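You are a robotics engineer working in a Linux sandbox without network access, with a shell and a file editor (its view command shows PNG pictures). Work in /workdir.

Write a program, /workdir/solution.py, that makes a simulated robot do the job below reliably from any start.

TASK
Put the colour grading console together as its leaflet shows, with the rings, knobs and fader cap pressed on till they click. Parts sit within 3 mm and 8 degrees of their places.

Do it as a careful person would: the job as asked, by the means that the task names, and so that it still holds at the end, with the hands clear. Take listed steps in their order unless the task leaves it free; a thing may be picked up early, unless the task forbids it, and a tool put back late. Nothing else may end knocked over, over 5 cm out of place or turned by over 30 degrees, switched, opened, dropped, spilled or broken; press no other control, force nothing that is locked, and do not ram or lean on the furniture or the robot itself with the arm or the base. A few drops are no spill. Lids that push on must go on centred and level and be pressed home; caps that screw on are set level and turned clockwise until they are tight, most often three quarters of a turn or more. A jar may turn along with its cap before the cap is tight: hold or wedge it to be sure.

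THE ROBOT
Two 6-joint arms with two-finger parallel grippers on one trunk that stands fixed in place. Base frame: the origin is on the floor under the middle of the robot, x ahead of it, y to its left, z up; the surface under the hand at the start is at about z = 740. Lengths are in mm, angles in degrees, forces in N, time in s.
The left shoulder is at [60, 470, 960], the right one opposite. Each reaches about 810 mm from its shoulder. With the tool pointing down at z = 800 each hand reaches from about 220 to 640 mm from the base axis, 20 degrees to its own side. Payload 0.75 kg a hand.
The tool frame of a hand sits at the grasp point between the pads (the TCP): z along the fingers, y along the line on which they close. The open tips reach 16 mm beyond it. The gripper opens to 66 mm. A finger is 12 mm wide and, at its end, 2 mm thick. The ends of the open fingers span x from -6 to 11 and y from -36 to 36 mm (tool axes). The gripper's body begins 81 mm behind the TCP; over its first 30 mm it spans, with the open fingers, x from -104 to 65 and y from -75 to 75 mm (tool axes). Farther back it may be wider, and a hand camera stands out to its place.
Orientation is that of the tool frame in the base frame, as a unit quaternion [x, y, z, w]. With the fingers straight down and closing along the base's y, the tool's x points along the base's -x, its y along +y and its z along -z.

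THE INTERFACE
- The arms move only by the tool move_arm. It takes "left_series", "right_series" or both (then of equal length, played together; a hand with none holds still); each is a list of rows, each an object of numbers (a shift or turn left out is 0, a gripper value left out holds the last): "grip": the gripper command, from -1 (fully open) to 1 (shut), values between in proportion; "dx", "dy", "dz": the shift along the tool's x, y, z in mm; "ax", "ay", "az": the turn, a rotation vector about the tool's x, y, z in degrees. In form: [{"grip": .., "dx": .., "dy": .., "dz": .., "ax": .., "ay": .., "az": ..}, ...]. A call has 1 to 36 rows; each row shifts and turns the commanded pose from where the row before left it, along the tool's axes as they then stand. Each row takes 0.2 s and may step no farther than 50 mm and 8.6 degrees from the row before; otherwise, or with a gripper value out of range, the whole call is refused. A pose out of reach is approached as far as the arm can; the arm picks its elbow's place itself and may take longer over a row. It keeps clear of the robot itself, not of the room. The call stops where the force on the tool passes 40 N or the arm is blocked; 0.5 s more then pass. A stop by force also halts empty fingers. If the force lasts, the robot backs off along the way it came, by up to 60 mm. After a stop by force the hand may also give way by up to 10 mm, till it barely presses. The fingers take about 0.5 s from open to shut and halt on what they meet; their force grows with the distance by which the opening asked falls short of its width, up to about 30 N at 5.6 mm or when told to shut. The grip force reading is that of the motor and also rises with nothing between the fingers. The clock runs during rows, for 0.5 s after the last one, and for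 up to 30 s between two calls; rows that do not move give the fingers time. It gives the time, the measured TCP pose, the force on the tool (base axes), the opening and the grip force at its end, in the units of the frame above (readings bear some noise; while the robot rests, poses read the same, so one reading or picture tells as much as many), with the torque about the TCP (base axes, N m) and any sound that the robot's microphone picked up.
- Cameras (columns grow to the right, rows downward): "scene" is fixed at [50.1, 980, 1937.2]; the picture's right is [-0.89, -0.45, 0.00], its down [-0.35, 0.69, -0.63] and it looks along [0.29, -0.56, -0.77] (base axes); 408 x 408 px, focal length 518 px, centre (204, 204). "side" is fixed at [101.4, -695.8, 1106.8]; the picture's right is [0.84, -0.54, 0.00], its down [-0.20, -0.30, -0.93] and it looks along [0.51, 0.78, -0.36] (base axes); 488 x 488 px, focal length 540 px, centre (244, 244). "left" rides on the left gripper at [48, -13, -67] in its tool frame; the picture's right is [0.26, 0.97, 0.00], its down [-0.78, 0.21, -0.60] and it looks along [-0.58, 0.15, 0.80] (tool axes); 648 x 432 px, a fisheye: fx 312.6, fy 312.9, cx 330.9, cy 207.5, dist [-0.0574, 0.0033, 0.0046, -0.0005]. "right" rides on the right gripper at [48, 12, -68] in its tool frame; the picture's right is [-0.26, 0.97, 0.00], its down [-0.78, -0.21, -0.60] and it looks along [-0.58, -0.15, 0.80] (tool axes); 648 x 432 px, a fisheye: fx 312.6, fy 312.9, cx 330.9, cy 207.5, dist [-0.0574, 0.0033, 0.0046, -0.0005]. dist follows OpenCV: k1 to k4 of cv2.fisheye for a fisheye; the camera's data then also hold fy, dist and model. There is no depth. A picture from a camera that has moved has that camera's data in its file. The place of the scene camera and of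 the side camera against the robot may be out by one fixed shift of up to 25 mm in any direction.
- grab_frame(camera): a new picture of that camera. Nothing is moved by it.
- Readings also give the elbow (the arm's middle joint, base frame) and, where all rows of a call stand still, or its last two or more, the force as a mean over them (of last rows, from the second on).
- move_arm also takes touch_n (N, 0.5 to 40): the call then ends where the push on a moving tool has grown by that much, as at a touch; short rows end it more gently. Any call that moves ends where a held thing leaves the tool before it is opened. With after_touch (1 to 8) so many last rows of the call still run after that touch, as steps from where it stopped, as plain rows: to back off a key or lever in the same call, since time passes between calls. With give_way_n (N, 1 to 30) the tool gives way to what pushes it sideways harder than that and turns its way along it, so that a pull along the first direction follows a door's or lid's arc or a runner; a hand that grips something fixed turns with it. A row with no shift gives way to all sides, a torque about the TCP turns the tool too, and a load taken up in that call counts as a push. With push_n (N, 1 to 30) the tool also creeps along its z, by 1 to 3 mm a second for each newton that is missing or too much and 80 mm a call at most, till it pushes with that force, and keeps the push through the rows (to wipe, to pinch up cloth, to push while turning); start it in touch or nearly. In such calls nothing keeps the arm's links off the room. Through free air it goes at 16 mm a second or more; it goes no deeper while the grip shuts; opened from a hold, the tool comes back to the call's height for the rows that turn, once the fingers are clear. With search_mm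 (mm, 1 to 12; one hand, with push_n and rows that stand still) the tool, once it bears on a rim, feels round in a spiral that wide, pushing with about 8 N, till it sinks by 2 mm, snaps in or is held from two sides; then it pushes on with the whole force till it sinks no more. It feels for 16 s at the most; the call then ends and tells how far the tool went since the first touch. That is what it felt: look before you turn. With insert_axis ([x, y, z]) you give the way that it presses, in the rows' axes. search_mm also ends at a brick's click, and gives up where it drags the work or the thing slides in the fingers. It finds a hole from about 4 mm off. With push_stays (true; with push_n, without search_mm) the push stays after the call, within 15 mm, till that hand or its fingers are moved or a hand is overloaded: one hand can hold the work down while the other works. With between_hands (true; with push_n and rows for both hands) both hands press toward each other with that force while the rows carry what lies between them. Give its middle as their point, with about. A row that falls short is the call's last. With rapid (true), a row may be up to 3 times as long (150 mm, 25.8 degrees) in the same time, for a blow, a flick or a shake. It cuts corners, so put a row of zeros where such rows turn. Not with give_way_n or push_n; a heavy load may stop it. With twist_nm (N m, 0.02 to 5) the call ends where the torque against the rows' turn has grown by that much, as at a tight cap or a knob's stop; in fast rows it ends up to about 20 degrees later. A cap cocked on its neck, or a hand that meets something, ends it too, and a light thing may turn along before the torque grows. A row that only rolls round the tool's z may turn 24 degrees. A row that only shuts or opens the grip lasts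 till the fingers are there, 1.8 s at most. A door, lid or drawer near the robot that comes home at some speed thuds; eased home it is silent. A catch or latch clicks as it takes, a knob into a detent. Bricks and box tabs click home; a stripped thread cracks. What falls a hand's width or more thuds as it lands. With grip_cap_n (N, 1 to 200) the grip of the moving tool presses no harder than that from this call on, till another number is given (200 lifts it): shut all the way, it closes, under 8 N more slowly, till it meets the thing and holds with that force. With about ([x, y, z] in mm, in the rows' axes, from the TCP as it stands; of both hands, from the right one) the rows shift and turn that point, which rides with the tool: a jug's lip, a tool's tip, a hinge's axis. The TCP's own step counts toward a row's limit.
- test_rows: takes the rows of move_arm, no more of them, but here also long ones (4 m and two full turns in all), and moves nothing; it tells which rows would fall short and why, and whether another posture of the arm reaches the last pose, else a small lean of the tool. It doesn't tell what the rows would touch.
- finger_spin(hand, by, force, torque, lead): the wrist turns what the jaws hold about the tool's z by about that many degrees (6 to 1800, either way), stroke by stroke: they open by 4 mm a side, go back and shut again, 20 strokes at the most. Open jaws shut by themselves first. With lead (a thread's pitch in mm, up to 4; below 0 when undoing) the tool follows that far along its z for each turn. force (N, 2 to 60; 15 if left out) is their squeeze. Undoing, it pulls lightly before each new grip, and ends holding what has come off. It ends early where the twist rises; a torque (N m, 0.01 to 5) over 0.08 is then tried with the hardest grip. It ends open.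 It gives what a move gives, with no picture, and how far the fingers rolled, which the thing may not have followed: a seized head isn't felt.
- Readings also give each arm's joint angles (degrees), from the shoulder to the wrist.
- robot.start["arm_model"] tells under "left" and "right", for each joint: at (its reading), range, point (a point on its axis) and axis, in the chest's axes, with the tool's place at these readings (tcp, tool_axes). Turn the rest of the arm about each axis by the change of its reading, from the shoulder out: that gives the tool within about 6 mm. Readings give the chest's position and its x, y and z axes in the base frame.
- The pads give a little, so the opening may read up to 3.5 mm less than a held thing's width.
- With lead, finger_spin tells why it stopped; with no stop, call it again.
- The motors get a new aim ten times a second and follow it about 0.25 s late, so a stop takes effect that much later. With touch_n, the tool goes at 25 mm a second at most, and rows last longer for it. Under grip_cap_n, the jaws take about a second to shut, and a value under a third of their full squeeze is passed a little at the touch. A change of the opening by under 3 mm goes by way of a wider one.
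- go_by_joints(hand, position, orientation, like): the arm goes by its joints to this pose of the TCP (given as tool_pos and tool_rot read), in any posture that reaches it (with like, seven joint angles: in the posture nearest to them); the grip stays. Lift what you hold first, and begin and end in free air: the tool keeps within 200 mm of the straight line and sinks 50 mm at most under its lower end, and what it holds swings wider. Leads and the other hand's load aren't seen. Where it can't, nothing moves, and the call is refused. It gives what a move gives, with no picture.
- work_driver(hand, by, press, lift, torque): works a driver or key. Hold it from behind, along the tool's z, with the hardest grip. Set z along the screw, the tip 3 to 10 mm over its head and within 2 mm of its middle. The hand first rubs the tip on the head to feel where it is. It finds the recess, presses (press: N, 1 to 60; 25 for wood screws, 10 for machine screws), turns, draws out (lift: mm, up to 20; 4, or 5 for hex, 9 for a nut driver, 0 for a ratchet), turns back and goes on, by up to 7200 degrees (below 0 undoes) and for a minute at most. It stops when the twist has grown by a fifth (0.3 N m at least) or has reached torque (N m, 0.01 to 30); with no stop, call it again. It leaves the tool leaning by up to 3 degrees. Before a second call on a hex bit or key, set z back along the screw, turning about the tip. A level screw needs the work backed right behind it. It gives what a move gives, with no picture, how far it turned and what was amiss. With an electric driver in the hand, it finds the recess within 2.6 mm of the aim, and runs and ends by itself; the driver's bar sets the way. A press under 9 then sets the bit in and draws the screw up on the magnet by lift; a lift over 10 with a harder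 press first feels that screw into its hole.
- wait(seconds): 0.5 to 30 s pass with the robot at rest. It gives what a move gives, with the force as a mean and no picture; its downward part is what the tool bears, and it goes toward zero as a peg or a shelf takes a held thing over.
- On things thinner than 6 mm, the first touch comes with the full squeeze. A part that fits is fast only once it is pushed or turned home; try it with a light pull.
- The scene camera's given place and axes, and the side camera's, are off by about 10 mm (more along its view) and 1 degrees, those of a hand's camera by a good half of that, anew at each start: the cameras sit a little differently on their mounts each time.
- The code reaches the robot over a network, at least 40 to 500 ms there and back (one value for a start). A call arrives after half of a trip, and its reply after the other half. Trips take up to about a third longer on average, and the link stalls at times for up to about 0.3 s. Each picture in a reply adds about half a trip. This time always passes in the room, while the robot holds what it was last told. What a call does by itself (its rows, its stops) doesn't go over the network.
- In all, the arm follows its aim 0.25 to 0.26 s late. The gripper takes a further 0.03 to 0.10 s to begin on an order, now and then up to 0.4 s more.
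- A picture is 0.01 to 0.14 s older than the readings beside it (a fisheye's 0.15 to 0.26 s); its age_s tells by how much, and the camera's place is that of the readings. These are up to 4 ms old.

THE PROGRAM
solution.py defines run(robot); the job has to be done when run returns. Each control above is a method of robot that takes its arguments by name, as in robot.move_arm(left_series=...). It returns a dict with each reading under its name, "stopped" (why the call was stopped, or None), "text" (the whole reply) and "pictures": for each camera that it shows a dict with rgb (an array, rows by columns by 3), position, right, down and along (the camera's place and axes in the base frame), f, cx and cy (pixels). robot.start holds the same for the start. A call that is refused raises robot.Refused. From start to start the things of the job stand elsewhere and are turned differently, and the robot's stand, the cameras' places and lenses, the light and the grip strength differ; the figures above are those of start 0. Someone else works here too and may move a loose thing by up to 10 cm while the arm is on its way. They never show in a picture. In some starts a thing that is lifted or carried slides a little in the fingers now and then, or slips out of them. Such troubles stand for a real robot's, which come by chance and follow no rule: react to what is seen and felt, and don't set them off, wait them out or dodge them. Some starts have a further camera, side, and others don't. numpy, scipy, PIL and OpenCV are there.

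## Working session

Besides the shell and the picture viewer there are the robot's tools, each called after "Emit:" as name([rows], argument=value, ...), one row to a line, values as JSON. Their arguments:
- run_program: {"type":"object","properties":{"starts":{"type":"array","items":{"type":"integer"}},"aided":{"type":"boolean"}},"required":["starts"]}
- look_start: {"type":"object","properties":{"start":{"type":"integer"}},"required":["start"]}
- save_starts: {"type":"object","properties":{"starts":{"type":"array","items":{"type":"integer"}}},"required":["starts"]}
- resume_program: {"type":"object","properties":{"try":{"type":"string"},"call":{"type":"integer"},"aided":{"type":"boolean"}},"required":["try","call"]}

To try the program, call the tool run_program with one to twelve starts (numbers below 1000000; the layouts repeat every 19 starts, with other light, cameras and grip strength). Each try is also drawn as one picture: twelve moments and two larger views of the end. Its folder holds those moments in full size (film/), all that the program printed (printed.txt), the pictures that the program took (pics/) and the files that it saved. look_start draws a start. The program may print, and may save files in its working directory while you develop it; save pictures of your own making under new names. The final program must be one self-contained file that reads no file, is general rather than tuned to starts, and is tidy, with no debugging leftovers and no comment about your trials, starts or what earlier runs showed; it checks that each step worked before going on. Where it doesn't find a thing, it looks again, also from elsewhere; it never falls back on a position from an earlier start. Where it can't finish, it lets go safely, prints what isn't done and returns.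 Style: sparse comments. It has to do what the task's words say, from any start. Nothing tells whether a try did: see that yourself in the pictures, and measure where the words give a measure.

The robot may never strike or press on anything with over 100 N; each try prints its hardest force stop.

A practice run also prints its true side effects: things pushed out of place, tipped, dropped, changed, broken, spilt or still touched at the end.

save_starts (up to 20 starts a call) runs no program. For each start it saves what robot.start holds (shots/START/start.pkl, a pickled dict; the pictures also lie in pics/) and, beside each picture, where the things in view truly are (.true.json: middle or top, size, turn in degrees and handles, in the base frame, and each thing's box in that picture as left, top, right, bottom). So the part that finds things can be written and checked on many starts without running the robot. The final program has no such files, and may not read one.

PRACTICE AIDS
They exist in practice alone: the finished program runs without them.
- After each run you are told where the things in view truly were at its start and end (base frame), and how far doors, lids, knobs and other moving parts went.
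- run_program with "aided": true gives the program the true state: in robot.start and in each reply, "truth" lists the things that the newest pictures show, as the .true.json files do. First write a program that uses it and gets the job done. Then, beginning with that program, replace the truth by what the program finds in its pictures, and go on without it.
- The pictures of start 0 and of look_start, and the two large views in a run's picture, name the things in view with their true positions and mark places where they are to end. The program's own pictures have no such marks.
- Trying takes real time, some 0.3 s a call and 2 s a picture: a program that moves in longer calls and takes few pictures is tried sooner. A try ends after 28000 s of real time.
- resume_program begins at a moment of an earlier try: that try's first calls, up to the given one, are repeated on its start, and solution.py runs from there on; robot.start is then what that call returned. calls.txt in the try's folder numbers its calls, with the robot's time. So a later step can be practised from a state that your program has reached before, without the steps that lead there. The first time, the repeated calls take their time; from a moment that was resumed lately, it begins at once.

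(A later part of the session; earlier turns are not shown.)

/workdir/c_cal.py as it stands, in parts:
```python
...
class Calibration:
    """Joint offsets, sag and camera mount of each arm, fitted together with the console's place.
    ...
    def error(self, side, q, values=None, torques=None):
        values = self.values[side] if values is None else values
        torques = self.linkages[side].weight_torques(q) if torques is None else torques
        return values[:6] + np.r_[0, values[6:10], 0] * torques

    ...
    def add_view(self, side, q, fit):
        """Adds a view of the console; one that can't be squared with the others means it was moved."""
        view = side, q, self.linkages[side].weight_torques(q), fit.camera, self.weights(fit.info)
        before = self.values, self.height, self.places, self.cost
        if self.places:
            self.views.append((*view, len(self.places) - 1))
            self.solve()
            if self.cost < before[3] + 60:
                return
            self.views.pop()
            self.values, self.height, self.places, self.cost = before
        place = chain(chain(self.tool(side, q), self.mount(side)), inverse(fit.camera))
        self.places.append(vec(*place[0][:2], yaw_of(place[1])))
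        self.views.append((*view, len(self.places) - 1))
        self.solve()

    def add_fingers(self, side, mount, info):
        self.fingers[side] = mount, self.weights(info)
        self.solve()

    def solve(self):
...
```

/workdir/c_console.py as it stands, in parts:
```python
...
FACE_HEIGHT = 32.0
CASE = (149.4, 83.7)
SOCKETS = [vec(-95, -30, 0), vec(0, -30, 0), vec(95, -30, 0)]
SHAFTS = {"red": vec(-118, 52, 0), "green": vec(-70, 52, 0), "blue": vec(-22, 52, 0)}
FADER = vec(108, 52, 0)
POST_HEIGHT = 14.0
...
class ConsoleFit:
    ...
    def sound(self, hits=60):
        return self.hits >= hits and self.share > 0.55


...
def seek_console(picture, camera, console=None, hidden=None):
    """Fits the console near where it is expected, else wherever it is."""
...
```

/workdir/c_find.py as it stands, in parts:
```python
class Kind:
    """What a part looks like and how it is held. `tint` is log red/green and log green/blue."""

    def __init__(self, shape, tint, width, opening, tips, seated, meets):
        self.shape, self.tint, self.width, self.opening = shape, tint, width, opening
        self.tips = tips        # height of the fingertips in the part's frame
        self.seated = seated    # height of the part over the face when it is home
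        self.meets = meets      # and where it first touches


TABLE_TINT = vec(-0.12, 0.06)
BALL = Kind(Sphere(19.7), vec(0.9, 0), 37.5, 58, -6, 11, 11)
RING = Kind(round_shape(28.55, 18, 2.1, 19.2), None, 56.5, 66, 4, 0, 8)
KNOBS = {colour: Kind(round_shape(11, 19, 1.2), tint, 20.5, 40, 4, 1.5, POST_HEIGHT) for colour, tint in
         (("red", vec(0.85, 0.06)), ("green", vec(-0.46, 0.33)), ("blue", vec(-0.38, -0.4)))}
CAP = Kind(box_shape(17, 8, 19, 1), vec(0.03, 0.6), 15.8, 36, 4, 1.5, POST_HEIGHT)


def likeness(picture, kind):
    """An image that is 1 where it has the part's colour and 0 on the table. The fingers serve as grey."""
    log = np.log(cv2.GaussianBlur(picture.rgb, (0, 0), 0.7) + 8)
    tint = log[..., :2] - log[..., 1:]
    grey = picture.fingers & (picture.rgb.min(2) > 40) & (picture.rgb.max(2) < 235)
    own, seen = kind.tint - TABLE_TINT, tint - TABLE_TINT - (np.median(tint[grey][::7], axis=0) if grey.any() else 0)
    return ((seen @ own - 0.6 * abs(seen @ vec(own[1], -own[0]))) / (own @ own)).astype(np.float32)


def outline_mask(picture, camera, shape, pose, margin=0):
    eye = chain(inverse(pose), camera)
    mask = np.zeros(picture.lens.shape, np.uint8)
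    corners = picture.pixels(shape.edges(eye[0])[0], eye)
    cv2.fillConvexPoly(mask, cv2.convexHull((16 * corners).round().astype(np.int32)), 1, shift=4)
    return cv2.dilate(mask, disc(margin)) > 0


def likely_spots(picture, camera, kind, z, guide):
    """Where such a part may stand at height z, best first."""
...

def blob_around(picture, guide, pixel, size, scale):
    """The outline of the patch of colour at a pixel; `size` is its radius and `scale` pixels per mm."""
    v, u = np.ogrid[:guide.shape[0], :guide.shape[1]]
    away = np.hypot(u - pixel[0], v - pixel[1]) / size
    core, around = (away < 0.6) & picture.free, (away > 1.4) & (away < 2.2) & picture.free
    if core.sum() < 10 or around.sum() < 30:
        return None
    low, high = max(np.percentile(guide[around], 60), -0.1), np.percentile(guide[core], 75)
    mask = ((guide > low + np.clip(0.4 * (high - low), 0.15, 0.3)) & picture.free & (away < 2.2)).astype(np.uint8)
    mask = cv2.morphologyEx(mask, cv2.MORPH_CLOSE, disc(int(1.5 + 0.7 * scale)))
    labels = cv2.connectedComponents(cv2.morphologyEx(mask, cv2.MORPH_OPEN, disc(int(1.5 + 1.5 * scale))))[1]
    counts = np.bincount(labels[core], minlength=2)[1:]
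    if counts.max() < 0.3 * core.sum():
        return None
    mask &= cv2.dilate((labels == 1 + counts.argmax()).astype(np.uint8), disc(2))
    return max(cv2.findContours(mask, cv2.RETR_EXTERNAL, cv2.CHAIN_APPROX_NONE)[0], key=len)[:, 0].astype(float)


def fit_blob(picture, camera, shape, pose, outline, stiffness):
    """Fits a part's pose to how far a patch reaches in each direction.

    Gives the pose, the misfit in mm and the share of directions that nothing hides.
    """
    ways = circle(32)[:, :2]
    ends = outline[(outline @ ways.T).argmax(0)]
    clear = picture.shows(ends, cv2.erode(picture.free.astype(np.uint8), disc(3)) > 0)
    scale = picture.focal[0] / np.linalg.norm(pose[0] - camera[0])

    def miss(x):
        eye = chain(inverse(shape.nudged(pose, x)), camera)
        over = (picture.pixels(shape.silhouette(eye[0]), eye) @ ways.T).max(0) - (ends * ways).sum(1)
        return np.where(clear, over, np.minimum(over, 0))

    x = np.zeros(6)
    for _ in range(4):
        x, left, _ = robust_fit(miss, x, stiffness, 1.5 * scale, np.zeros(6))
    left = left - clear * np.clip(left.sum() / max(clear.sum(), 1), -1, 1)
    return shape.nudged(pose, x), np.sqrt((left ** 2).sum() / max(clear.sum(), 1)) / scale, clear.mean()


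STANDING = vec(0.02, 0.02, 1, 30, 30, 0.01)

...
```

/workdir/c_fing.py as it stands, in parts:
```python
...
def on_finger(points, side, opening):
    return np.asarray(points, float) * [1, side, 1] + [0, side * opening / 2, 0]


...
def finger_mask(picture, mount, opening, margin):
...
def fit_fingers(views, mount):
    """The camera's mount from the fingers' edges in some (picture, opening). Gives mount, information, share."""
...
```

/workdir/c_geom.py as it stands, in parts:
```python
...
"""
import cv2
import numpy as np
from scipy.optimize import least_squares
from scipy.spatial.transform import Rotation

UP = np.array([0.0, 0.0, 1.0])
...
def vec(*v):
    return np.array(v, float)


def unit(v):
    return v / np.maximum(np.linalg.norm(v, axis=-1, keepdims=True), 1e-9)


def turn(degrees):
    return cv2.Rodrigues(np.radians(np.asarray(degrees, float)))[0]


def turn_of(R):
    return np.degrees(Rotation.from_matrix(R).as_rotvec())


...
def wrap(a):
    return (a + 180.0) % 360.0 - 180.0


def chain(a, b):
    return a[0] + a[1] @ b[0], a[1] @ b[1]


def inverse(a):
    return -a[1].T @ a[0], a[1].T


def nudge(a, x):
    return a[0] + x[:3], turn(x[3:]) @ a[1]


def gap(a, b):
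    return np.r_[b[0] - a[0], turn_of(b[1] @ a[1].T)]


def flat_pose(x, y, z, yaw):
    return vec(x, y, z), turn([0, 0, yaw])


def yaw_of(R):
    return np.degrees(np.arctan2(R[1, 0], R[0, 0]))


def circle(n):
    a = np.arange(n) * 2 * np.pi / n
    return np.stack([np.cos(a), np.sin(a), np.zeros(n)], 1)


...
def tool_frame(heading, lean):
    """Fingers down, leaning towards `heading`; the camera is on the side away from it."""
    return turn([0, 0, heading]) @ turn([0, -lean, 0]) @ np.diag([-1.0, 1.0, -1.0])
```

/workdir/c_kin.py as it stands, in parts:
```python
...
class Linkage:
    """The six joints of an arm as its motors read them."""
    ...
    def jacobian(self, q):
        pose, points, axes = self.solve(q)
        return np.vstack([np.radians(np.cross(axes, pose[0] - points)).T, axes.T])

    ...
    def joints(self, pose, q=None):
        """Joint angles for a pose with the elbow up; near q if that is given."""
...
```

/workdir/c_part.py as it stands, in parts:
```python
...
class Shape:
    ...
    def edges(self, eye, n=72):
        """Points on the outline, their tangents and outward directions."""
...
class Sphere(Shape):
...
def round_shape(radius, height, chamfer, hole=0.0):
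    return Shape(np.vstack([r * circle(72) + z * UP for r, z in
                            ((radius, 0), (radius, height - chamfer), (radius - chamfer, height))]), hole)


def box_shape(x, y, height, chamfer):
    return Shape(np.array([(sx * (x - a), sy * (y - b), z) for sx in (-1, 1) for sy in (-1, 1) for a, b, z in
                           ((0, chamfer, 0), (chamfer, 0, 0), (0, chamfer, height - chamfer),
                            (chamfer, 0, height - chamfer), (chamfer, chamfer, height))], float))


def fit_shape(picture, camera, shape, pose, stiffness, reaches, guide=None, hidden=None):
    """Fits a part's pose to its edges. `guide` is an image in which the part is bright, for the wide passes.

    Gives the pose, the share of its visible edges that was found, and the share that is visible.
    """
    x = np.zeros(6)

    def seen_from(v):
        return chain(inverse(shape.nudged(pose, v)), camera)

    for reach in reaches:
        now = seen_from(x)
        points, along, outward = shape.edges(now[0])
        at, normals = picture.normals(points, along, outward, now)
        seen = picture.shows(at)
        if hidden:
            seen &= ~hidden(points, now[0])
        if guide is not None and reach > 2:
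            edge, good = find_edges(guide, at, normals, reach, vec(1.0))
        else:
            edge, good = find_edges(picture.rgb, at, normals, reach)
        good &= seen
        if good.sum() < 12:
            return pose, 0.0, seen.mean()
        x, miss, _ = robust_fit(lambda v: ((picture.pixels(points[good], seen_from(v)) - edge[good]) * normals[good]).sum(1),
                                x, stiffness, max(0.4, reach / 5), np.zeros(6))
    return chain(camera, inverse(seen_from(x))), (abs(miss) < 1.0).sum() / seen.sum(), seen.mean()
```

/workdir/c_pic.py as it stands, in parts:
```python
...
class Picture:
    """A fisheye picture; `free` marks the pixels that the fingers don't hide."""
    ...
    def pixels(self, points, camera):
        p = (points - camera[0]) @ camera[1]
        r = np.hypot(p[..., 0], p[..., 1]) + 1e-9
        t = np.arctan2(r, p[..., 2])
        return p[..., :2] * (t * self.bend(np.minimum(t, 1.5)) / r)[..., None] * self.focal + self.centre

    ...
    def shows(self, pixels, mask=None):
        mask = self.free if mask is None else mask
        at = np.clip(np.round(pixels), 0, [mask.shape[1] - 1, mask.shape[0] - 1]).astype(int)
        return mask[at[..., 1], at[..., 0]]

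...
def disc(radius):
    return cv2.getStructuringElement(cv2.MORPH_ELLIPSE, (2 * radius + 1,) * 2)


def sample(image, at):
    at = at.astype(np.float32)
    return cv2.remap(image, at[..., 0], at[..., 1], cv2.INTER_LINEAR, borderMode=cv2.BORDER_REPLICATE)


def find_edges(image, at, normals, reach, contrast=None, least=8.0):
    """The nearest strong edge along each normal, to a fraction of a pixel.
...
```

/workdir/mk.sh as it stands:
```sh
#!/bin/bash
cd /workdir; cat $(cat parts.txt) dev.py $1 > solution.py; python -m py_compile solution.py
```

```bash
cd /workdir; sed -i 's/before\[3\] + 60/before[3] + 80/' c_cal.py
cat > c_arm.py <<'E'
# ---------------------------------------------------------------- moving an arm

REACH = 598.0     # from shoulder to wrist
CRUISE = 865.0
PAD = vec(3, 0, 17)     # between the fingertips, in the tool's frame


class Trouble(Exception):
    """A step didn't work out."""


class Arm:
    """One arm, steered by its joints' aims. Poses are those of the calibrated tool."""
    SLACK = vec(0.1, 1.1, 0.35, 0.2, 0.2, 0.2)   # how far friction holds each joint behind its aim
    FINE = vec(0.06, 0.2, 0.3, 0.3, 0.25, 0.4)
    SPRING = 250e3                               # of the shoulder, in N mm per radian

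    def __init__(self, robot, side, cal):
        self.robot, self.side, self.cal, self.linkage = robot, side, cal, cal.linkages[side]
        self.sign = 1 if side == "left" else -1
        self.part, self.held, self.clicked, self.parked = None, None, False, False
        self.note(robot.start)
        self.way, self.droop = np.zeros(6), vec(0, 1.3, 0, 0, 0.2, 0)
        self.anchor(self.q)

    def note(self, reply):
        side = self.side
        read = vec(*reply[side + "_tool_pos"]), Rotation.from_quat(reply[side + "_tool_rot"]).as_matrix()
        q = np.array(reply[side + "_joint angles"], float)[self.linkage.used]
        J = self.linkage.jacobian(q)
        self.q = q + np.linalg.solve(J.T @ J + np.eye(6), J.T @ gap(self.linkage.pose(q), read))
        self.opening, self.stopped = reply[side + "_opening"], reply.get("stopped")
        self.clicked |= bool(re.search(r"heard:.*(snap|click)", reply["text"]))

    def tool(self):
        return self.cal.tool(self.side, self.q)

    def joints_for(self, pose, near=None):
        q = self.linkage.joints(pose, near)
        return q - self.cal.error(self.side, q)

    def rows(self, aims, pace):
        """Rows through these aims. The robot rounds shifts to 0.1 mm, so each row makes up for the last."""
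        rows, q = [], self.aim
        for aim in aims:
            rates = [self.linkage.jacobian(q + (aim - q) * t) @ (aim - q) for t in np.linspace(0, 1, 5)]
            n = int(max(max(np.linalg.norm(r[:3]) / pace, np.linalg.norm(r[3:]) / 7.5) for r in rates)) + 1
            for i in range(n):
                shift, R = chain(inverse(self.command), self.linkage.pose(q + (aim - q) * (i + 1) / n))
                step = np.r_[shift.round(1), turn_of(R).round(2)]
                self.command = chain(self.command, (step[:3], turn(step[3:])))
                rows.append(dict(zip(("dx", "dy", "dz", "ax", "ay", "az"), step.tolist())))
            q = aim
        return rows

    def send(self, rows, **options):
        for i in range(0, len(rows), 36):
            self.note(self.robot.move_arm(**{self.side + "_series": rows[i:i + 36]}, **options))
            if self.stopped:
                break

    def play(self, aims, pace=40, opening=None):
        rows = self.rows(aims, pace)
        if opening is not None:
            rows[0]["grip"] = grip_for(opening)
        self.send(rows)
        self.aim, self.parked = aims[-1], False
        if self.stopped:
            why = self.stopped
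            self.relax()
            raise Trouble(why)

    def anchor(self, aim):
        """Sets the aim outright, since a stop leaves it unknown."""
        pose = self.linkage.pose(aim)
        like = np.zeros(7)
        like[self.linkage.used] = aim
        self.note(self.robot.go_by_joints(hand=self.side, position=pose[0].tolist(), like=like.tolist(),
                                          orientation=Rotation.from_matrix(pose[1]).as_quat().tolist()))
        self.aim, self.command = aim, pose

    def relax(self):
        self.anchor(self.q - self.droop)

    def go(self, goals, pace=40, opening=None):
        """Through these joint angles, allowing for each joint's slack."""
        aims, q, way = [], self.q, self.way
        for goal in goals:
            way = np.where(abs(goal - q) > self.FINE, np.sign(goal - q), way)
            aims.append(goal - self.droop + way * self.SLACK)
            q = goal
        self.play(aims, pace, opening)
        self.way = way
        if abs(self.q - q).max() > 4:
            self.anchor(self.aim)
        else:
            self.droop = 0.5 * self.droop + 0.5 * (self.q - self.aim + way * self.SLACK)

    def line(self, pose, pace=15):
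        start, goals = self.tool(), [self.q]
        n = int(np.linalg.norm(pose[0] - start[0]) / 15) + 1
        for i in range(n):
            goals.append(self.joints_for(self.pulled_in(nudge(start, gap(start, pose) * (i + 1) / n), REACH), goals[-1]))
        self.go(goals[1:], pace)

    def rise(self, by):
        point, R = self.tool()
        self.line((point + by * UP, R))

    def shift(self, by):
        point, R = self.linkage.pose(self.aim)
        self.play([self.linkage.joints(self.pulled_in((point + by, R), REACH + 3), self.aim)], 6)

    def sink(self, point, stages):
        """Down to these heights over a point, making up for what each stage missed."""
        for k, height in enumerate(list(stages) + [stages[-1]] * 2):
            miss = point + height * UP - self.tool()[0]
            if k >= len(stages) and miss[2] > -1.2:
                break
            self.shift(vec(*miss[:2], min(miss[2], 0)))

    def press(self, newtons):
        """Bears down with the shoulder alone, so that the wrist keeps its set, and eases off again."""
        aim = self.aim.copy()
        lever = np.linalg.norm((self.tool()[0] - self.linkage.shoulder)[:2])
        aim[1] = self.q[1] - self.droop[1] + self.SLACK[1] + np.degrees(newtons * lever / self.SPRING)
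        self.play([aim], 5)
        self.relax()

    def seek(self, newtons, width):
        """Feels for the hole and pushes home."""
        self.send([{}] * 2, push_n=newtons, search_mm=width, insert_axis=(-UP @ self.tool()[1]).tolist())

    def grip(self, opening):
        self.send([{"grip": grip_for(opening)}])

    def look(self):
        self.note(self.robot.wait(seconds=0.5))
        picture = Picture(self.robot.grab_frame(camera=self.side)["pictures"][self.side])
        picture.q, picture.opening = self.q, self.opening
        return self.mask(picture)

    def mask(self, picture):
        picture.fingers = picture.lens & finger_mask(picture, self.mount(), picture.opening, 4)
        picture.free = picture.lens & ~picture.fingers
        return picture

    def mount(self):
        return self.cal.mount(self.side)

    def camera(self, picture):
        return chain(self.cal.tool(self.side, picture.q), self.mount())

    def pose(self, point, tilt, swing=0.0):
        """The tool leaning outwards by `tilt` with its camera on the far side, then swung about the vertical."""
        return vec(*point), tool_frame(self.linkage.bearing(point) + (166.0 - swing) * self.sign, -tilt)

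    def pulled_in(self, pose, stretch=585.0):
        point, R = pose
        while self.linkage.stretch((point, R)) > stretch:
            point = point + unit(self.linkage.shoulder + self.linkage.hand * R[:, 2] - point)
        return point, R

    def travel(self, pose, opening=None):
        """By the joints, rising first and sinking last."""
        now = self.tool()
        ends = [self.pulled_in((vec(*p[:2], max(p[2], CRUISE)), R), REACH - 3) for p, R in (now, pose)]
        first, last = self.joints_for(ends[0], self.q), self.joints_for(ends[1])
        goals = [first] if now[0][2] < CRUISE - 10 else []
        for t in (0.25, 0.5, 0.75):
            q = first + (last - first) * t
            point, R = self.cal.tool(self.side, q)
            if point[2] < CRUISE - 12:
                goals.append(self.joints_for(self.pulled_in((vec(*point[:2], CRUISE), R), REACH - 3), q))
        goals.append(last)
        if pose[0][2] < CRUISE:
            goals.append(self.joints_for(self.pulled_in(pose, REACH), last))
        self.go(goals, opening=opening)

    def park(self):
        if not self.parked:
            self.travel(self.pose(self.linkage.shoulder + vec(330, 20 * self.sign, 0), 10))
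            self.parked = True


def grip_for(opening):
    return float(np.clip(1 - opening / 33.0, -1, 1))


def calibration_for(start):
    chest, linkages, mounts = vec(*start["chest position"]), {}, {}
    for side in ("left", "right"):
        linkages[side] = Linkage(start["arm_model"][side], chest)
        tool = vec(*start[side + "_tool_pos"]), Rotation.from_quat(start[side + "_tool_rot"]).as_matrix()
        mounts[side] = chain(inverse(tool), Picture(start["pictures"][side]).read_pose)
    return Calibration(linkages, mounts)


E
sed -i 's/^import cv2/import re\n\nimport cv2/' c_geom.py
python - <<'E'
s=open('/workdir/c_find.py').read()
a=s.index("class Kind");b=s.index("def likeness")
s='''class Kind:
    """What a part looks like and how it is held. `tint` is log red/green and log green/blue."""

    def __init__(self, shape, tint, width, pinch, seated, meets):
        self.shape, self.tint, self.width = shape, tint, width
        self.pinch = pinch      # height in the part's frame at which the pads cross its axis
        self.seated = seated    # its height over the face when it is home
        self.meets = meets      # and where it first touches


TABLE_TINT = vec(-0.12, 0.06)
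BALL = Kind(Sphere(19.7), vec(0.9, 0), 39, 0, 11, 11)
RING = Kind(round_shape(28.55, 18, 2.1, 19.2), None, 57, 10.5, 0, 8)
KNOBS = {colour: Kind(round_shape(11, 19, 1.2), tint, 22, 10.5, 1.5, POST_HEIGHT) for colour, tint in
         (("red", vec(0.85, 0.06)), ("green", vec(-0.46, 0.33)), ("blue", vec(-0.38, -0.4)))}
CAP = Kind(box_shape(17, 8, 19, 1), vec(0.03, 0.6), 16, 10.5, 1.5, POST_HEIGHT)


'''+s[b:]
a=s.index("def blob_around");b=s.index("def fit_blob")
s=s[:a]+'''def blobs_around(picture, guide, pixel, size, scale):
    """Outlines of the patch of colour at a pixel, by several thresholds. `size` is its radius, `scale` pixels per mm."""
    v, u = np.ogrid[:guide.shape[0], :guide.shape[1]]
    away = np.hypot(u - pixel[0], v - pixel[1]) / size
    core, around = (away < 0.6) & picture.free, (away > 1.4) & (away < 2.2) & picture.free
    if core.sum() < 10 or around.sum() < 30:
        return
    low, high = np.percentile(guide[around], 60), np.percentile(guide[core], 75)
    for level in (max(low, -0.1) + np.clip(0.4 * (high - low), 0.15, 0.3), low + 0.08, (low + 2 * high) / 3):
        mask = ((guide > level) & picture.free & (away < 2.2)).astype(np.uint8)
        mask = cv2.morphologyEx(mask, cv2.MORPH_CLOSE, disc(int(1.5 + 0.7 * scale)))
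        labels = cv2.connectedComponents(cv2.morphologyEx(mask, cv2.MORPH_OPEN, disc(int(1.5 + 1.5 * scale))))[1]
        counts = np.bincount(labels[core], minlength=2)[1:]
        if counts.max() > 0.3 * core.sum():
            mask &= cv2.dilate((labels == 1 + counts.argmax()).astype(np.uint8), disc(2))
            yield max(cv2.findContours(mask, cv2.RETR_EXTERNAL, cv2.CHAIN_APPROX_NONE)[0], key=len)[:, 0].astype(float)


'''+s[b:]
a=s.index("STANDING =")
s=s[:a]+'''Sighting = namedtuple("Sighting", "pose misfit visible")
STANDING = vec(0.02, 0.02, 1, 30, 30, 0.01)


def examine(picture, camera, kind, starts, guide, stiffness=STANDING):
    """The best fit of a part from these starting poses."""
    shape = kind.shape
    middle = chain(starts[0], (shape.middle, np.eye(3)))[0]
    scale = picture.focal[0] / np.linalg.norm(middle - camera[0])
    best = Sighting(starts[0], 9.0, 0.0)
    if guide is not None:
        for outline in blobs_around(picture, guide, picture.pixels(middle, camera), shape.size * scale, scale):
            fits = [Sighting(*fit_blob(picture, camera, shape, start, outline, stiffness)) for start in starts]
            best = min([best] + fits, key=lambda fit: fit.misfit)
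            if best.misfit < 1:
                return best
    if kind is RING or kind is CAP and best.visible:
        pose, share, visible = fit_shape(picture, camera, shape, best.pose, stiffness, (2 * scale + 2, 3, 2, 2))
        best = min(best, Sighting(pose, (2.6 if kind is RING else 4) * (1 - share), visible), key=lambda fit: fit.misfit)
    return best


def find_parts(picture, camera, kind, z, allowed):
    """Sightings of all parts of a kind that stand at height z."""
    guide = None if kind is RING else likeness(picture, kind)
    found = []
    for spot in filter(allowed, likely_spots(picture, camera, kind, z, guide)):
        seen = examine(picture, camera, kind, [flat_pose(*spot, yaw) for yaw in range(0, 180, 45 if kind is CAP else 180)], guide)
        if seen.misfit < 1.3 and seen.visible > 0.6 and all(distance(seen.pose, other.pose) > 15 for other in found):
            found.append(seen)
    return found


def ring_shade(picture, camera, pose):
    """Black, grey or white, by how bright the ring is against what it stands on."""
    def colour(points):
        at = picture.pixels(points, camera)
        return np.percentile(sample(picture.rgb, at[None])[0][picture.shows(at, picture.lens)], 55, axis=0) + 1

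    top, ground = colour(pose[0] + 23 * circle(48) + 18 * UP), colour(pose[0] + 58 * circle(48))
    inside = outline_mask(picture, camera, RING.shape, pose) & picture.free
    shadow = np.percentile(picture.rgb[inside][:, 0], 10) + 1
    lightness = np.log(top.mean() / ground.mean()) + 0.3 * (np.log(shadow / ground[0]) + 1)
    if top.min() > 248:
        lightness += 0.25 if ground[0] < 240 else 0.15
    return "black" if lightness < -0.35 else "grey" if lightness < 0.17 else "white"


'''
open('/workdir/c_find.py','w').write(s)
s=open('/workdir/c_geom.py').read()
s=s.replace("import re\n","import re\nfrom collections import namedtuple\n").replace("from scipy.optimize import least_squares\n","")
s=s.replace("def flat_pose(","""def distance(a, b):
    return np.linalg.norm((a[0] - b[0])[:2])


def flat_pose(""")
open('/workdir/c_geom.py','w').write(s)
s=open('/workdir/c_part.py').read()
s=s.replace('''def fit_shape(picture, camera, shape, pose, stiffness, reaches, guide=None, hidden=None):
    """Fits a part's pose to its edges. `guide` is an image in which the part is bright, for the wide passes.

    Gives the pose, the share of its visible edges that was found, and the share that is visible.
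    """''','''def fit_shape(picture, camera, shape, pose, stiffness, reaches):
    """Fits a part's pose to its edges. Gives the pose, the share of its visible edges found, and the share visible."""''')
s=s.replace('''        if hidden:
            seen &= ~hidden(points, now[0])
        if guide is not None and reach > 2:
            edge, good = find_edges(guide, at, normals, reach, vec(1.0))
        else:
            edge, good = find_edges(picture.rgb, at, normals, reach)
''','''        edge, good = find_edges(picture.rgb, at, normals, reach)
''')
open('/workdir/c_part.py','w').write(s)
E
cat > c_cell.py <<'E'
# ---------------------------------------------------------------- what is where

class Part:
    def __init__(self, name, kind, seat, shade=None):
        self.name, self.kind, self.seat, self.shade = name, kind, seat, shade
        self.pose = None     # where it was last seen loose
        self.sits = None     # the seat that it is in, if any
        self.phantoms = []   # spots where a close look didn't bear out a distant one

    def home(self):
        return self.sits is self.seat


class Bench:
    """The arms' knowledge of the console and the parts."""
    MIDDLE = vec(490, -30, 0)

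    def __init__(self, robot):
        self.cal = calibration_for(robot.start)
        self.arms = [Arm(robot, side, self.cal) for side in ("right", "left")]
        self.console = None
        self.parts = [Part(f"{place} trackball", BALL, SOCKETS[k]) for place, k in (("right", 2), ("middle", 1), ("left", 0))]
        self.parts += [Part(f"{shade} ring", RING, seat, shade) for shade, seat in zip(("black", "grey", "white"), SOCKETS)]
        self.parts += [Part(f"{colour} knob", KNOBS[colour], seat) for colour, seat in SHAFTS.items()]
        self.parts += [Part("fader cap", CAP, FADER)]

    def use(self, arm):
        for other in self.arms:
            if other is not arm:
                other.park()
        return arm

    def table(self):
        return self.cal.height - FACE_HEIGHT

    def on_console(self, point):
        return chain(self.console, (point, np.eye(3)))

    def over_console(self, point, margin=0.0):
        return bool((abs((point - self.console[0]) @ self.console[1])[:2] < vec(*CASE) + margin).all())

    def where(self, part):
        return part.pose if part.sits is None else self.on_console(part.sits + part.kind.seated * UP)

    def hides(self, points, eye):
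        """Which points of the face the seated parts hide."""
        hidden = np.zeros(len(points), bool)
        for part in self.parts:
            if part.sits is not None:
                for z in np.linspace(0, part.kind.seated + part.kind.shape.height, 4):
                    ray = points + (eye - points) * z / eye[2]
                    hidden |= np.linalg.norm((ray - part.sits)[:, :2], axis=1) < part.kind.shape.radius + 1.5
        return hidden

    def fit_console(self, arm, picture):
        camera = arm.camera(picture)
        fit = seek_console(picture, camera, self.console, self.hides)
        place = chain(camera, inverse(fit.camera))
        if fit.sound() and place[1][2, 2] > 0.985 and abs(place[0][2] - self.cal.height) < 40:
            return fit

    def sight_console(self, arm, picture, near):
        """Sets the console's pose so that it is exact at a point of its face. Tells whether it was seen."""
        fit = self.fit_console(arm, picture)
        if fit:
            place = chain(arm.camera(picture), inverse(fit.camera))
            R = turn(yaw_of(place[1]) * UP)
            self.console = place[0] + (place[1] - R) @ near, R
        return bool(fit)

    def lookouts(self):
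        """Places from which the hands' cameras cover the table."""
        for tilt, swing, z in ((33, 0, 960), (20, 45, 930)):
            for x, y in ((470, 190), (620, 190), (400, 20), (330, 250)):
                for arm in self.arms:
                    yield arm, arm.pulled_in(arm.pose((x, y * arm.sign - 60 * (arm.sign < 0), z), tilt, swing))

    def calibrate(self, arm):
        def view(x, y, z, tilt, swing):
            middle = self.console[0] if self.console else self.MIDDLE
            arm.travel(arm.pulled_in(arm.pose((middle[0] + x, middle[1] + y * arm.sign, z), tilt, swing)), opening=66)
            pictures.append(arm.look())
            return pictures[-1]

        def learn(picture):
            fit = self.fit_console(arm, arm.mask(picture))
            if fit:
                self.cal.add_view(arm.side, picture.q, fit)
                self.console = self.cal.console()
            return bool(fit)

        pictures = []
        self.use(arm)
        for spot in ((0, 60, 940, -10, 150), (20, 0, 900, 0, 80), (0, 0, 930, 25, 0)):
            view(*spot)
        mount, info, _ = fit_fingers([(picture, picture.opening) for picture in pictures], self.cal.mounts[arm.side])
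        self.cal.add_fingers(arm.side, mount, info)
        views = sum(learn(picture) for picture in pictures[::-1])
        for x, y in ((-120, 120), (100, 150), (-150, -80), (100, -80)):
            if not views:
                views += learn(view(x, y, 980, 30, 0))
        for k, spot in enumerate(((-20, 60, 870, 0, 30), (0, -30, 865, 35, 0), (-50, 20, 865, 15, -5),
                                  (-30, 0, 900, 30, 30), (-60, 60, 880, 10, 60), (0, 40, 950, 35, 0))):
            if k < 3 or views < 5:
                views += learn(view(*spot))
        if views < 3:
            raise Trouble(f"the {arm.side} camera doesn't find the console")
        for picture in pictures:
            self.spot_parts(arm, arm.mask(picture), [part for part in self.parts if part.pose is None])

    def sightings(self, arm, picture, part):
        """Loose things in a picture that look like this part."""
        camera, kind = arm.camera(picture), part.kind

        def plausible(point):
            return not self.over_console(point) and all(np.linalg.norm(point[:2] - p) > 25 for p in part.phantoms) and min(
                np.linalg.norm((point - other.linkage.shoulder)[:2]) for other in self.arms) < 745

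        found = find_parts(picture, camera, kind, self.table() + 25 * (kind is BALL), plausible)
        return [seen for seen in found if kind is not RING or ring_shade(picture, camera, seen.pose) == part.shade]

    def spot_parts(self, arm, picture, parts):
        for part in parts:
            twins = [other.pose for other in self.parts if other.kind is BALL is part.kind and other is not part and other.pose]
            found = [seen for seen in self.sightings(arm, picture, part)
                     if seen.visible > 0.75 and all(distance(seen.pose, pose) > 32 for pose in twins)]
            if found:
                part.pose = min(found, key=lambda seen: seen.misfit).pose

    def search(self, part):
        """Looks over the table till a part is found."""
        for arm, pose in sorted(self.lookouts(), key=lambda spot: (spot[0].side == "left") == (part.kind is RING)):
            self.use(arm).travel(pose, opening=66)
            picture = arm.look()
            self.sight_console(arm, picture, np.zeros(3))
            self.spot_parts(arm, picture, [other for other in self.parts if self.where(other) is None])
            if part.pose:
                return
        raise Trouble("it is nowhere to be seen")


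E
cat > c_plan.py <<'E'
# ---------------------------------------------------------------- choosing how to hold a part

Hold = namedtuple("Hold", "cost tilt heading width")
Route = namedtuple("Route", "cost arm pick place")


def opening_for(width):
    return min(width + 19, 66)


def grasp_pose(kind, pose, hold):
    """The tool's pose that holds an upright part."""
    R = tool_frame(hold.heading, -hold.tilt)
    beyond = (7 - 3 * np.sin(np.radians(hold.tilt))) / np.cos(np.radians(hold.tilt))
    return pose[0] + kind.pinch * UP + R @ (vec(0, 0, beyond) - PAD), R


def hand_points(opening):
    """Points on the fingers' outsides and on the gripper's body."""
    finger = [(8, 3, 17), (-2, 3, 16), (10, 8, 4), (-7, 4, 2), (13, 13, -9), (-13, 5, -14), (18, 25, -35), (-24, 7, -45),
              (36, 32, -52)]
    body = [(x, y, z) for x, z, half in ((-104, -106, 30), (-116, -128, 30), (-38, -88, 75), (62, -60, 25))
            for y in np.linspace(-half, half, 5)]
    return np.vstack([on_finger(finger, side, opening) for side in (-1, 1)]), np.array(body)


class Planner:
    TILTS = range(8, 51, 3)

    def __init__(self, bench, part):
        self.bench, self.part, self.kind = bench, part, part.kind
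        things = [(bench.where(other), other.kind.shape) for other in bench.parts if other is not part]
        self.posts = np.array([(*pose[0][:2], shape.radius, pose[0][2] + shape.height) for pose, shape in things if pose] + [
            (*bench.on_console(seat)[0][:2], 5, bench.console[0][2] + POST_HEIGHT) for seat in (*SHAFTS.values(), FADER)
            if seat is not part.seat])

    def room(self, tool, opening, floor):
        """The least gap between the hand and the things around it."""
        fingers, body = (tool[0] + points @ tool[1].T for points in hand_points(opening))
        points, console = np.vstack([fingers, body]), self.bench.console
        beside = np.linalg.norm(points[:, None, :2] - self.posts[:, :2], axis=2) - self.posts[:, 2]
        gaps = [np.maximum(beside, points[:, 2:] - self.posts[:, 3]).min(), body[:, 2].min() - floor]
        if floor < console[0][2] - 10:
            local = (points - console[0]) @ console[1]
            gaps.append(np.maximum((abs(local[:, :2]) - CASE).max(1), local[:, 2]).min())
        return min(gaps)

    def hold(self, arm, pose, tilt, width):
        """The best heading for holding the part at a pose with this tilt, or None."""
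        bearing = arm.linkage.bearing(pose[0])
        if self.kind is CAP:
            rolls = wrap(yaw_of(pose[1]) + 90 * (width > 20) + vec(0, 180) - bearing)
        else:
            rolls = np.outer((1, -1), (166, 150, 135, 120, 100, 75, 45, 15)).ravel()
        floor = self.bench.console[0][2] if self.bench.over_console(pose[0]) else self.bench.table()
        holds = []
        for roll in rolls:
            hold = Hold(0, tilt, bearing + roll, width)
            tool = grasp_pose(self.kind, pose, hold)
            stretch = arm.linkage.stretch(tool)
            if abs(roll) < 170 and stretch < 592:
                room = self.room(tool, opening_for(width), floor)
                cost = 0.03 * abs(166 * arm.sign - roll) + 0.6 * max(stretch - 572, 0) + 3 * max(10 - room, 0)
                if room > 1:
                    holds.append(hold._replace(cost=cost))
        for hold in sorted(holds):
            q = arm.linkage.joints(grasp_pose(self.kind, pose, hold))
            if ((q > arm.linkage.range[:, 0] + 4) & (q < arm.linkage.range[:, 1] - 4)).all():
                return hold

    def direct(self, arm, start, goal):
        """The best way for one arm to take the part from start to goal."""
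        best = Route(np.inf, arm, None, None)
        for tilt in self.TILTS:
            steep = 0.4 * tilt + max(tilt - (40 if self.kind is BALL else 28), 0)
            for width in (16, 34) if self.kind is CAP else (self.kind.width,):
                pick = steep < best.cost and self.hold(arm, start, tilt, width)
                place = pick and self.hold(arm, goal, tilt, width)
                if place:
                    cost = steep + pick.cost + place.cost + 6 * (width != self.kind.width)
                    best = min(best, Route(cost, arm, pick, place), key=lambda route: route.cost)
        return best

    def stopovers(self):
        """Seats or poses at which one hand can leave the part for the other."""
        bench = self.bench
        if self.kind is BALL:
            return [(seat, bench.on_console(seat + BALL.seated * UP)) for seat in SOCKETS
                    if seat is not self.part.seat and all(other.sits is not seat for other in bench.parts)]
        spots = [vec(x, y, bench.table()) for x in (340, 300, 260) for y in (0, 50, -50)]
        spots = [spot for spot in spots if not bench.over_console(spot, 70)
                 and (np.linalg.norm(self.posts[:, :2] - spot[:2], axis=1) - self.posts[:, 2]).min() > 55]
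        return [(None, flat_pose(*spot, yaw)) for spot in spots[:2] for yaw in range(0, 180, 30 if self.kind is CAP else 180)]

    def next_leg(self):
        """The route to take now, with the seat or else the pose where it ends."""
        bench, part = self.bench, self.part
        start, goal = bench.where(part), bench.on_console(part.seat + part.kind.seated * UP)
        legs = [(route.cost, route, part.seat, goal) for route in (self.direct(arm, start, goal) for arm in bench.arms)]
        if min(leg[0] for leg in legs) > 22:
            for seat, stop in self.stopovers():
                if distance(stop, start) > 40:
                    first, second = (min((self.direct(arm, a, b) for arm in bench.arms), key=lambda route: route.cost)
                                     for a, b in ((start, stop), (stop, goal)))
                    legs.append((first.cost + second.cost + 6, first, seat, stop))
        cost, *leg = min(legs, key=lambda leg: leg[0])
        if cost == np.inf:
            raise Trouble("neither hand can reach it")
        return leg


E
cat > c_work.py <<'E'
# ---------------------------------------------------------------- picking and placing

IN_HAND = vec(0.5, 0.5, 2, 3, 3, 3)


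class Assembler(Bench):

    def relocate(self, arm, picture, part):
        """Updates where a part is from a picture taken over it. Gives how far it was off, or None if it isn't seen."""
        expected = self.where(part)
        if part.sits is not None:
            return distance(expected, self.where(part)) if not self.sight_console(arm, picture, part.sits) else \
                distance(expected, self.where(part))
        found = sorted(self.sightings(arm, picture, part), key=lambda seen: distance(seen.pose, expected))
        if found:
            part.pose = found[0].pose
            for other in self.parts:
                if other is not part and other.pose and distance(other.pose, part.pose) < 20:
                    other.pose = None
            turned = abs(wrap(2 * (yaw_of(part.pose[1]) - yaw_of(expected[1])))) / 2 * (part.kind is CAP)
            return distance(part.pose, expected) + 0.7 * turned

    def approach(self, part):
        """Brings a hand over a part, following it if it has been moved. Gives the leg to go."""
        for _ in range(5):
            if self.where(part) is None:
                self.search(part)
            route, seat, stop = Planner(self, part).next_leg()
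            arm, before = self.use(route.arm), self.where(part)
            point, R = grasp_pose(part.kind, before, route.pick)
            for height in (50, 130):
                arm.travel((point + height * UP, R), opening=opening_for(route.pick.width))
                off = self.relocate(arm, arm.look(), part)
                if off is not None:
                    break
            if off is None:
                part.phantoms.append(before[0][:2])
                part.pose = None
            elif off < 14 and height == 50:
                turned = wrap(2 * (yaw_of(self.where(part)[1]) - yaw_of(before[1]))) / 2 * (part.kind is CAP)
                return route._replace(pick=route.pick._replace(heading=route.pick.heading + turned)), seat, stop
        raise Trouble("it isn't where it seemed to be")

    def pick(self, part, arm, hold):
        kind = part.kind
        pose = self.where(part)
        point, R = grasp_pose(kind, pose, hold)
        arm.line((point + 28 * UP, R))
        arm.sink(point, (18, 8, 3, 0))
        picture = arm.look()
        seen = examine(picture, arm.camera(picture), kind, [pose], kind.tint is not None and likeness(picture, kind) if kind.tint is not None else None)
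        off = chain(inverse(arm.tool()), grasp_pose(kind, seen.pose, hold))[0]
        if seen.misfit > 1.5 or (abs(off) > (4.5, (arm.opening - hold.width) / 2, 4.5)).any():
            raise Trouble("the fingers missed it")
        arm.grip(0)
        if abs(arm.opening - hold.width + 1) > 3:
            raise Trouble("it isn't gripped squarely")
        heading = hold.heading + 90 * (hold.width != kind.width)
        arm.held = chain(inverse(arm.tool()), (seen.pose[0], turn(heading * UP)))
        arm.held[0][1] -= chain(arm.held, (kind.pinch * UP, np.eye(3)))[0][1]
        arm.part, arm.width, part.pose, part.sits = part, arm.opening, None, None
        arm.rise(35)
        self.check_hold(arm, arm.look())

    def check_hold(self, arm, picture):
        """Measures how the part sits in the fingers, and masks it in the picture."""
        if abs(arm.opening - arm.width) > 4:
            raise Trouble("it slipped out of the fingers")
        shape, mount = arm.part.kind.shape, arm.mount()
        arm.held, share, _ = fit_shape(picture, mount, shape, arm.held, IN_HAND, (5, 3, 2, 2))
        picture.free = picture.free & ~outline_mask(picture, mount, shape, arm.held, 5)

    def tool_over(self, arm, goal, hold):
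        """The tool's pose that has the held part upright at a goal."""
        if arm.part.kind is BALL:
            R = tool_frame(hold.heading, -hold.tilt)
            return goal[0] - R @ arm.held[0], R
        yaw = hold.heading + 90 * (hold.width != arm.part.kind.width)
        if arm.part.kind is CAP:
            yaw += wrap(2 * (yaw_of(goal[1]) - yaw)) / 2
        return chain((goal[0], turn(yaw * UP)), inverse(arm.held))

    def let_go(self, arm, width):
        arm.grip(opening_for(width) - 8 * (arm.part.kind is BALL))
        arm.part = None
        arm.relax()
        arm.rise(40)

    def set_down(self, arm, goal, hold):
        part = arm.part
        point, R = self.tool_over(arm, goal, hold)
        arm.travel((point + 40 * UP, R))
        self.check_hold(arm, arm.look())
        point, R = self.tool_over(arm, goal, hold)
        arm.line((point + 20 * UP, R))
        arm.sink(point, (10, 3, 0))
        arm.press(2)
        part.pose = goal
        self.let_go(arm, hold.width)

    def line_up(self, arm, seat, hold):
        """Brings the held part to just over its seat, going by the pictures on the way."""
        kind = arm.part.kind

        def goal():
            return self.tool_over(arm, self.on_console(seat + kind.meets * UP), hold)

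        for _ in range(6):
            hold = Planner(self, arm.part).hold(arm, self.on_console(seat + kind.seated * UP), hold.tilt, hold.width)
            if hold is None:
                raise Trouble("its seat is out of this hand's reach")
            point, R = goal()
            arm.travel((point + 38 * UP, R))
            picture = arm.look()
            self.check_hold(arm, picture)
            if not self.sight_console(arm, picture, seat):
                arm.rise(90)
                picture = arm.look()
                self.check_hold(arm, picture)
                self.sight_console(arm, picture, seat)
                continue
            if distance(goal(), (point, R)) > 14:
                continue
            point, R = goal()
            arm.line((point + 22 * UP, R))
            arm.sink(point, (13, 7, 3.5))
            picture = arm.look()
            self.check_hold(arm, picture)
            if self.sight_console(arm, picture, seat) and distance(goal(), arm.tool()) < 5:
                if distance(goal(), arm.tool()) > 1.2 or kind is BALL:
                    arm.sink(goal()[0], (0.5 if kind is BALL else 2.5,))
                if distance(goal(), arm.tool()) < 2.5:
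                    return hold
            arm.rise(25)
        raise Trouble("it can't be lined up with its seat")

    def seat_error(self, arm, seat):
        return chain(arm.tool(), arm.held)[0] - self.on_console(seat + arm.part.kind.seated * UP)[0]

    def put_in(self, arm, seat, hold):
        part = arm.part
        for _ in range(4):
            hold = self.line_up(arm, seat, hold)
            if part.kind is BALL:
                break
            arm.clicked = False
            arm.seek(14, 5)
            off = self.seat_error(arm, seat)
            if not arm.clicked and np.linalg.norm(off[:2]) < 3.5 and off[2] < part.kind.meets - part.kind.seated - 3:
                arm.relax()
                arm.press(18)
            if arm.clicked:
                break
            arm.relax()
            arm.rise(30)
        else:
            raise Trouble("it doesn't click home")
        part.sits = seat
        self.let_go(arm, hold.width)
        picture = arm.look()
        if self.sight_console(arm, picture, seat) and not self.is_seated(arm, picture, part):
            part.sits = None
            raise Trouble("it didn't stay in its seat")

    def is_seated(self, arm, picture, part):
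        pose = self.where(part)
        fitted, share, visible = fit_shape(picture, arm.camera(picture), part.kind.shape, pose, vec(0.3, 0.3, 0.3, 2, 2, 2), (6, 4, 2, 2))
        return share > 0.25 and np.linalg.norm(fitted[0] - pose[0]) < 4

    def recover(self, arm):
        """Gets a hand empty and clear after a step has failed."""
        if arm.part and abs(arm.opening - arm.width) > 4:
            arm.part = None
        if arm.part:
            raise Trouble("still holding")
        if not arm.parked:
            arm.grip(66 if arm.tool()[0][2] > CRUISE - 30 else min(arm.opening + 12, 66))
            arm.rise(max(CRUISE - 30 - arm.tool()[0][2], 1))

    def install(self, part):
        troubles = []
        while not part.home():
            try:
                route, seat, stop = self.approach(part)
                self.pick(part, route.arm, route.pick)
                if seat is None:
                    self.set_down(route.arm, stop, route.place)
                else:
                    self.put_in(route.arm, seat, route.place)
            except Trouble as trouble:
                troubles.append(trouble)
                print(f"{part.name}: {trouble}")
                for arm in self.arms:
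                    self.recover(arm)
                if len(troubles) > 4:
                    raise

    def assemble(self):
        for arm in self.arms:
            self.calibrate(arm)
        for part in self.parts:
            self.install(part)
        for arm in self.arms:
            arm.park()


E
cat > parts.txt <<'E'
c_geom.py c_pic.py c_console.py c_fing.py c_kin.py c_cal.py c_arm.py c_part.py c_find.py c_cell.py c_plan.py c_work.py
E
cat > dev.py <<'E'
# ---- development helpers
import sys,pickle,time,traceback
sys.stdout=open('out.txt','w',buffering=1)
np.set_printoptions(suppress=True,linewidth=200,precision=1,legacy='1.25')
LOG=[];STACK=[];LAST={};CELL=[]
def hook(cls,name):
    old=getattr(cls,name) if cls else globals()[name]
    def deco(f):
        new=lambda *a,**k:f(old,*a,**k)
        if cls: setattr(cls,name,new)
        else: globals()[name]=new
    return deco
def say(*a): print('%5.0f'%LAST.get('time',0),*a)
@hook(Arm,'note')
def _(old,self,reply):
    old(self,reply);LAST.update(time=reply['time'],reply=reply)
    x=[l for l in reply['text'].split('\n') if l.startswith(('heard','the ','stopped'))]
    if x: say('   ',self.side[0],' | '.join(x)[:230],'op',self.opening,'at',self.tool()[0],'F',vec(*reply[self.side+'_ft_force']))
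class Spy:
    def __init__(s,r): s.r=r;s.n=0
    def __getattr__(s,k):
        v=getattr(s.r,k)
        if not callable(v) or k=='Refused': return v
        def f(**kw):
            s.n+=1;LAST['n']=s.n;o=v(**kw)
            if k=='grab_frame': LAST['truth']=o.get('truth')
            return o
        return f
@hook(Arm,'look')
def _(old,self):
    p=old(self);c=CELL[0]
    LOG.append(dict(side=self.side,q=p.q,opening=p.opening,tag='/'.join(STACK),rgb=p.rgb.astype(np.uint8),intr=(p.focal,p.centre,p.dist),camera=self.camera(p),mount=self.mount(),console=c.console,truth=LAST.get('truth'),time=LAST['time'],call=LAST['n'],held0=self.held if self.part else None,part=self.part and self.part.name,sits={x.name:x.sits for x in c.parts if x.sits is not None},poses={x.name:x.pose for x in c.parts},table=c.table()))
    p.n=len(LOG)-1;return p
for nm in ('calibrate','search','approach','pick','set_down','line_up','put_in','recover','install'):
    def mk(nm):
        @hook(Assembler,nm)
        def _(old,self,*a,**k):
            if nm in('install','search'): say('==',nm,a[0].name,'call',LAST['n'])
            STACK.append(a[0].name[:7] if nm=='install' else nm)
            try: return old(self,*a,**k)
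            finally: STACK.pop()
    mk(nm)
@hook(Planner,'next_leg')
def _(old,self):
    t=time.process_time();r,seat,stop=leg=old(self);say('leg',r.arm.side,'cost %.0f tilt %d w %d'%(r.cost,r.pick.tilt,r.pick.width),'head %.0f %.0f'%(r.pick.heading,r.place.heading),self.bench.where(self.part)[0],'->',stop[0],'relay' if seat is not self.part.seat else '','%.1fs'%(time.process_time()-t));return leg
@hook(Assembler,'relocate')
def _(old,self,arm,p,part):
    r=old(self,arm,p,part);say('#%d reloc'%p.n,r and round(r,1));return r
@hook(None,'examine')
def _(old,p,cam,kind,starts,*a):
    r=old(p,cam,kind,starts,*a)
    if STACK[-1]=='pick': LOG[p.n]['seen']=r.pose;say('#%d bottom'%p.n,gap(starts[0],r.pose),'mis %.2f vis %.2f'%r[1:],'tool',chain(inverse(chain(cam,inverse(LOG[p.n]['mount']))),chain(r.pose,(kind.pinch*UP,np.eye(3))))[0])
    return r
@hook(None,'fit_shape')
def _(old,*a):
    r=old(*a);LAST['fit']=r;return r
@hook(Assembler,'check_hold')
def _(old,self,arm,p):
    h=arm.held;old(self,arm,p);LOG[p.n]['held']=arm.held;say('#%d held'%p.n,gap(h,arm.held),'share %.2f'%LAST['fit'][1],'op',arm.opening)
@hook(Bench,'fit_console')
def _(old,self,arm,p):
    LAST['con']=f=old(self,arm,p);return f
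@hook(Bench,'sight_console')
def _(old,self,arm,p,near):
    c=self.on_console(near);r=old(self,arm,p,near);f=LAST['con'];LOG[p.n]['console1']=self.console
    say('#%d con'%p.n,r and '%s hits %d %.2f'%(gap(c,self.on_console(near))[[0,1,2,5]],f.hits,f.share),'part off',chain(arm.tool(),arm.held)[0]-self.on_console(near)[0] if arm.part else '');return r
@hook(Assembler,'seat_error')
def _(old,self,arm,seat):
    r=old(self,arm,seat);say('seat error',r,arm.clicked);return r
@hook(Assembler,'is_seated')
def _(old,self,arm,p,part):
    r=old(self,arm,p,part);f=LAST['fit'];say('#%d seated'%p.n,r,gap(self.where(part),f[0]),'%.2f %.2f'%f[1:]);return r
@hook(Arm,'seek')
def _(old,self,*a):
    say('seek',a,'call',LAST['n']);return old(self,*a)
def save(cell,robot):
    pickle.dump(dict(log=LOG,cal=cell.cal.__dict__|dict(linkages=None),model=robot.start.get('arm_model'),truth=robot.start.get('truth')),open('log.pkl','wb'))
E
cat > e8.py <<'E'
def run(robot):
    cell=Assembler(Spy(robot));CELL.append(cell)
    try: cell.assemble();say('DONE')
    except Exception: say('FAILED',traceback.format_exc()[-600:])
    finally: save(cell,robot);say('cpu',time.process_time(),'pics',len(LOG),'calls',LAST['n'])
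E
./mk.sh e8.py && wc -l solution.py
```

```text
1483 solution.py
```

```bash
cd /workdir; python - <<'E'
s=open('c_work.py').read()
s=s.replace("kind.tint is not None and likeness(picture, kind) if kind.tint is not None else None","likeness(picture, kind)")
s=s.replace('''            return distance(expected, self.where(part)) if not self.sight_console(arm, picture, part.sits) else \\
                distance(expected, self.where(part))
''','''            self.sight_console(arm, picture, part.sits)
            return distance(expected, self.where(part))
''')
open('c_work.py','w').write(s)
s=open('c_find.py').read()
s=s.replace('''    log = np.log(cv2.GaussianBlur(picture.rgb, (0, 0), 0.7) + 8)
''','''    if kind.tint is None:
        return None
    log = np.log(cv2.GaussianBlur(picture.rgb, (0, 0), 0.7) + 8)
''').replace("guide = None if kind is RING else likeness(picture, kind)","guide = likeness(picture, kind)")
open('c_find.py','w').write(s)
E
./mk.sh e8.py; python -m pyflakes solution.py 2>&1 | head
```

```text
python3.13: No module named pyflakes
```

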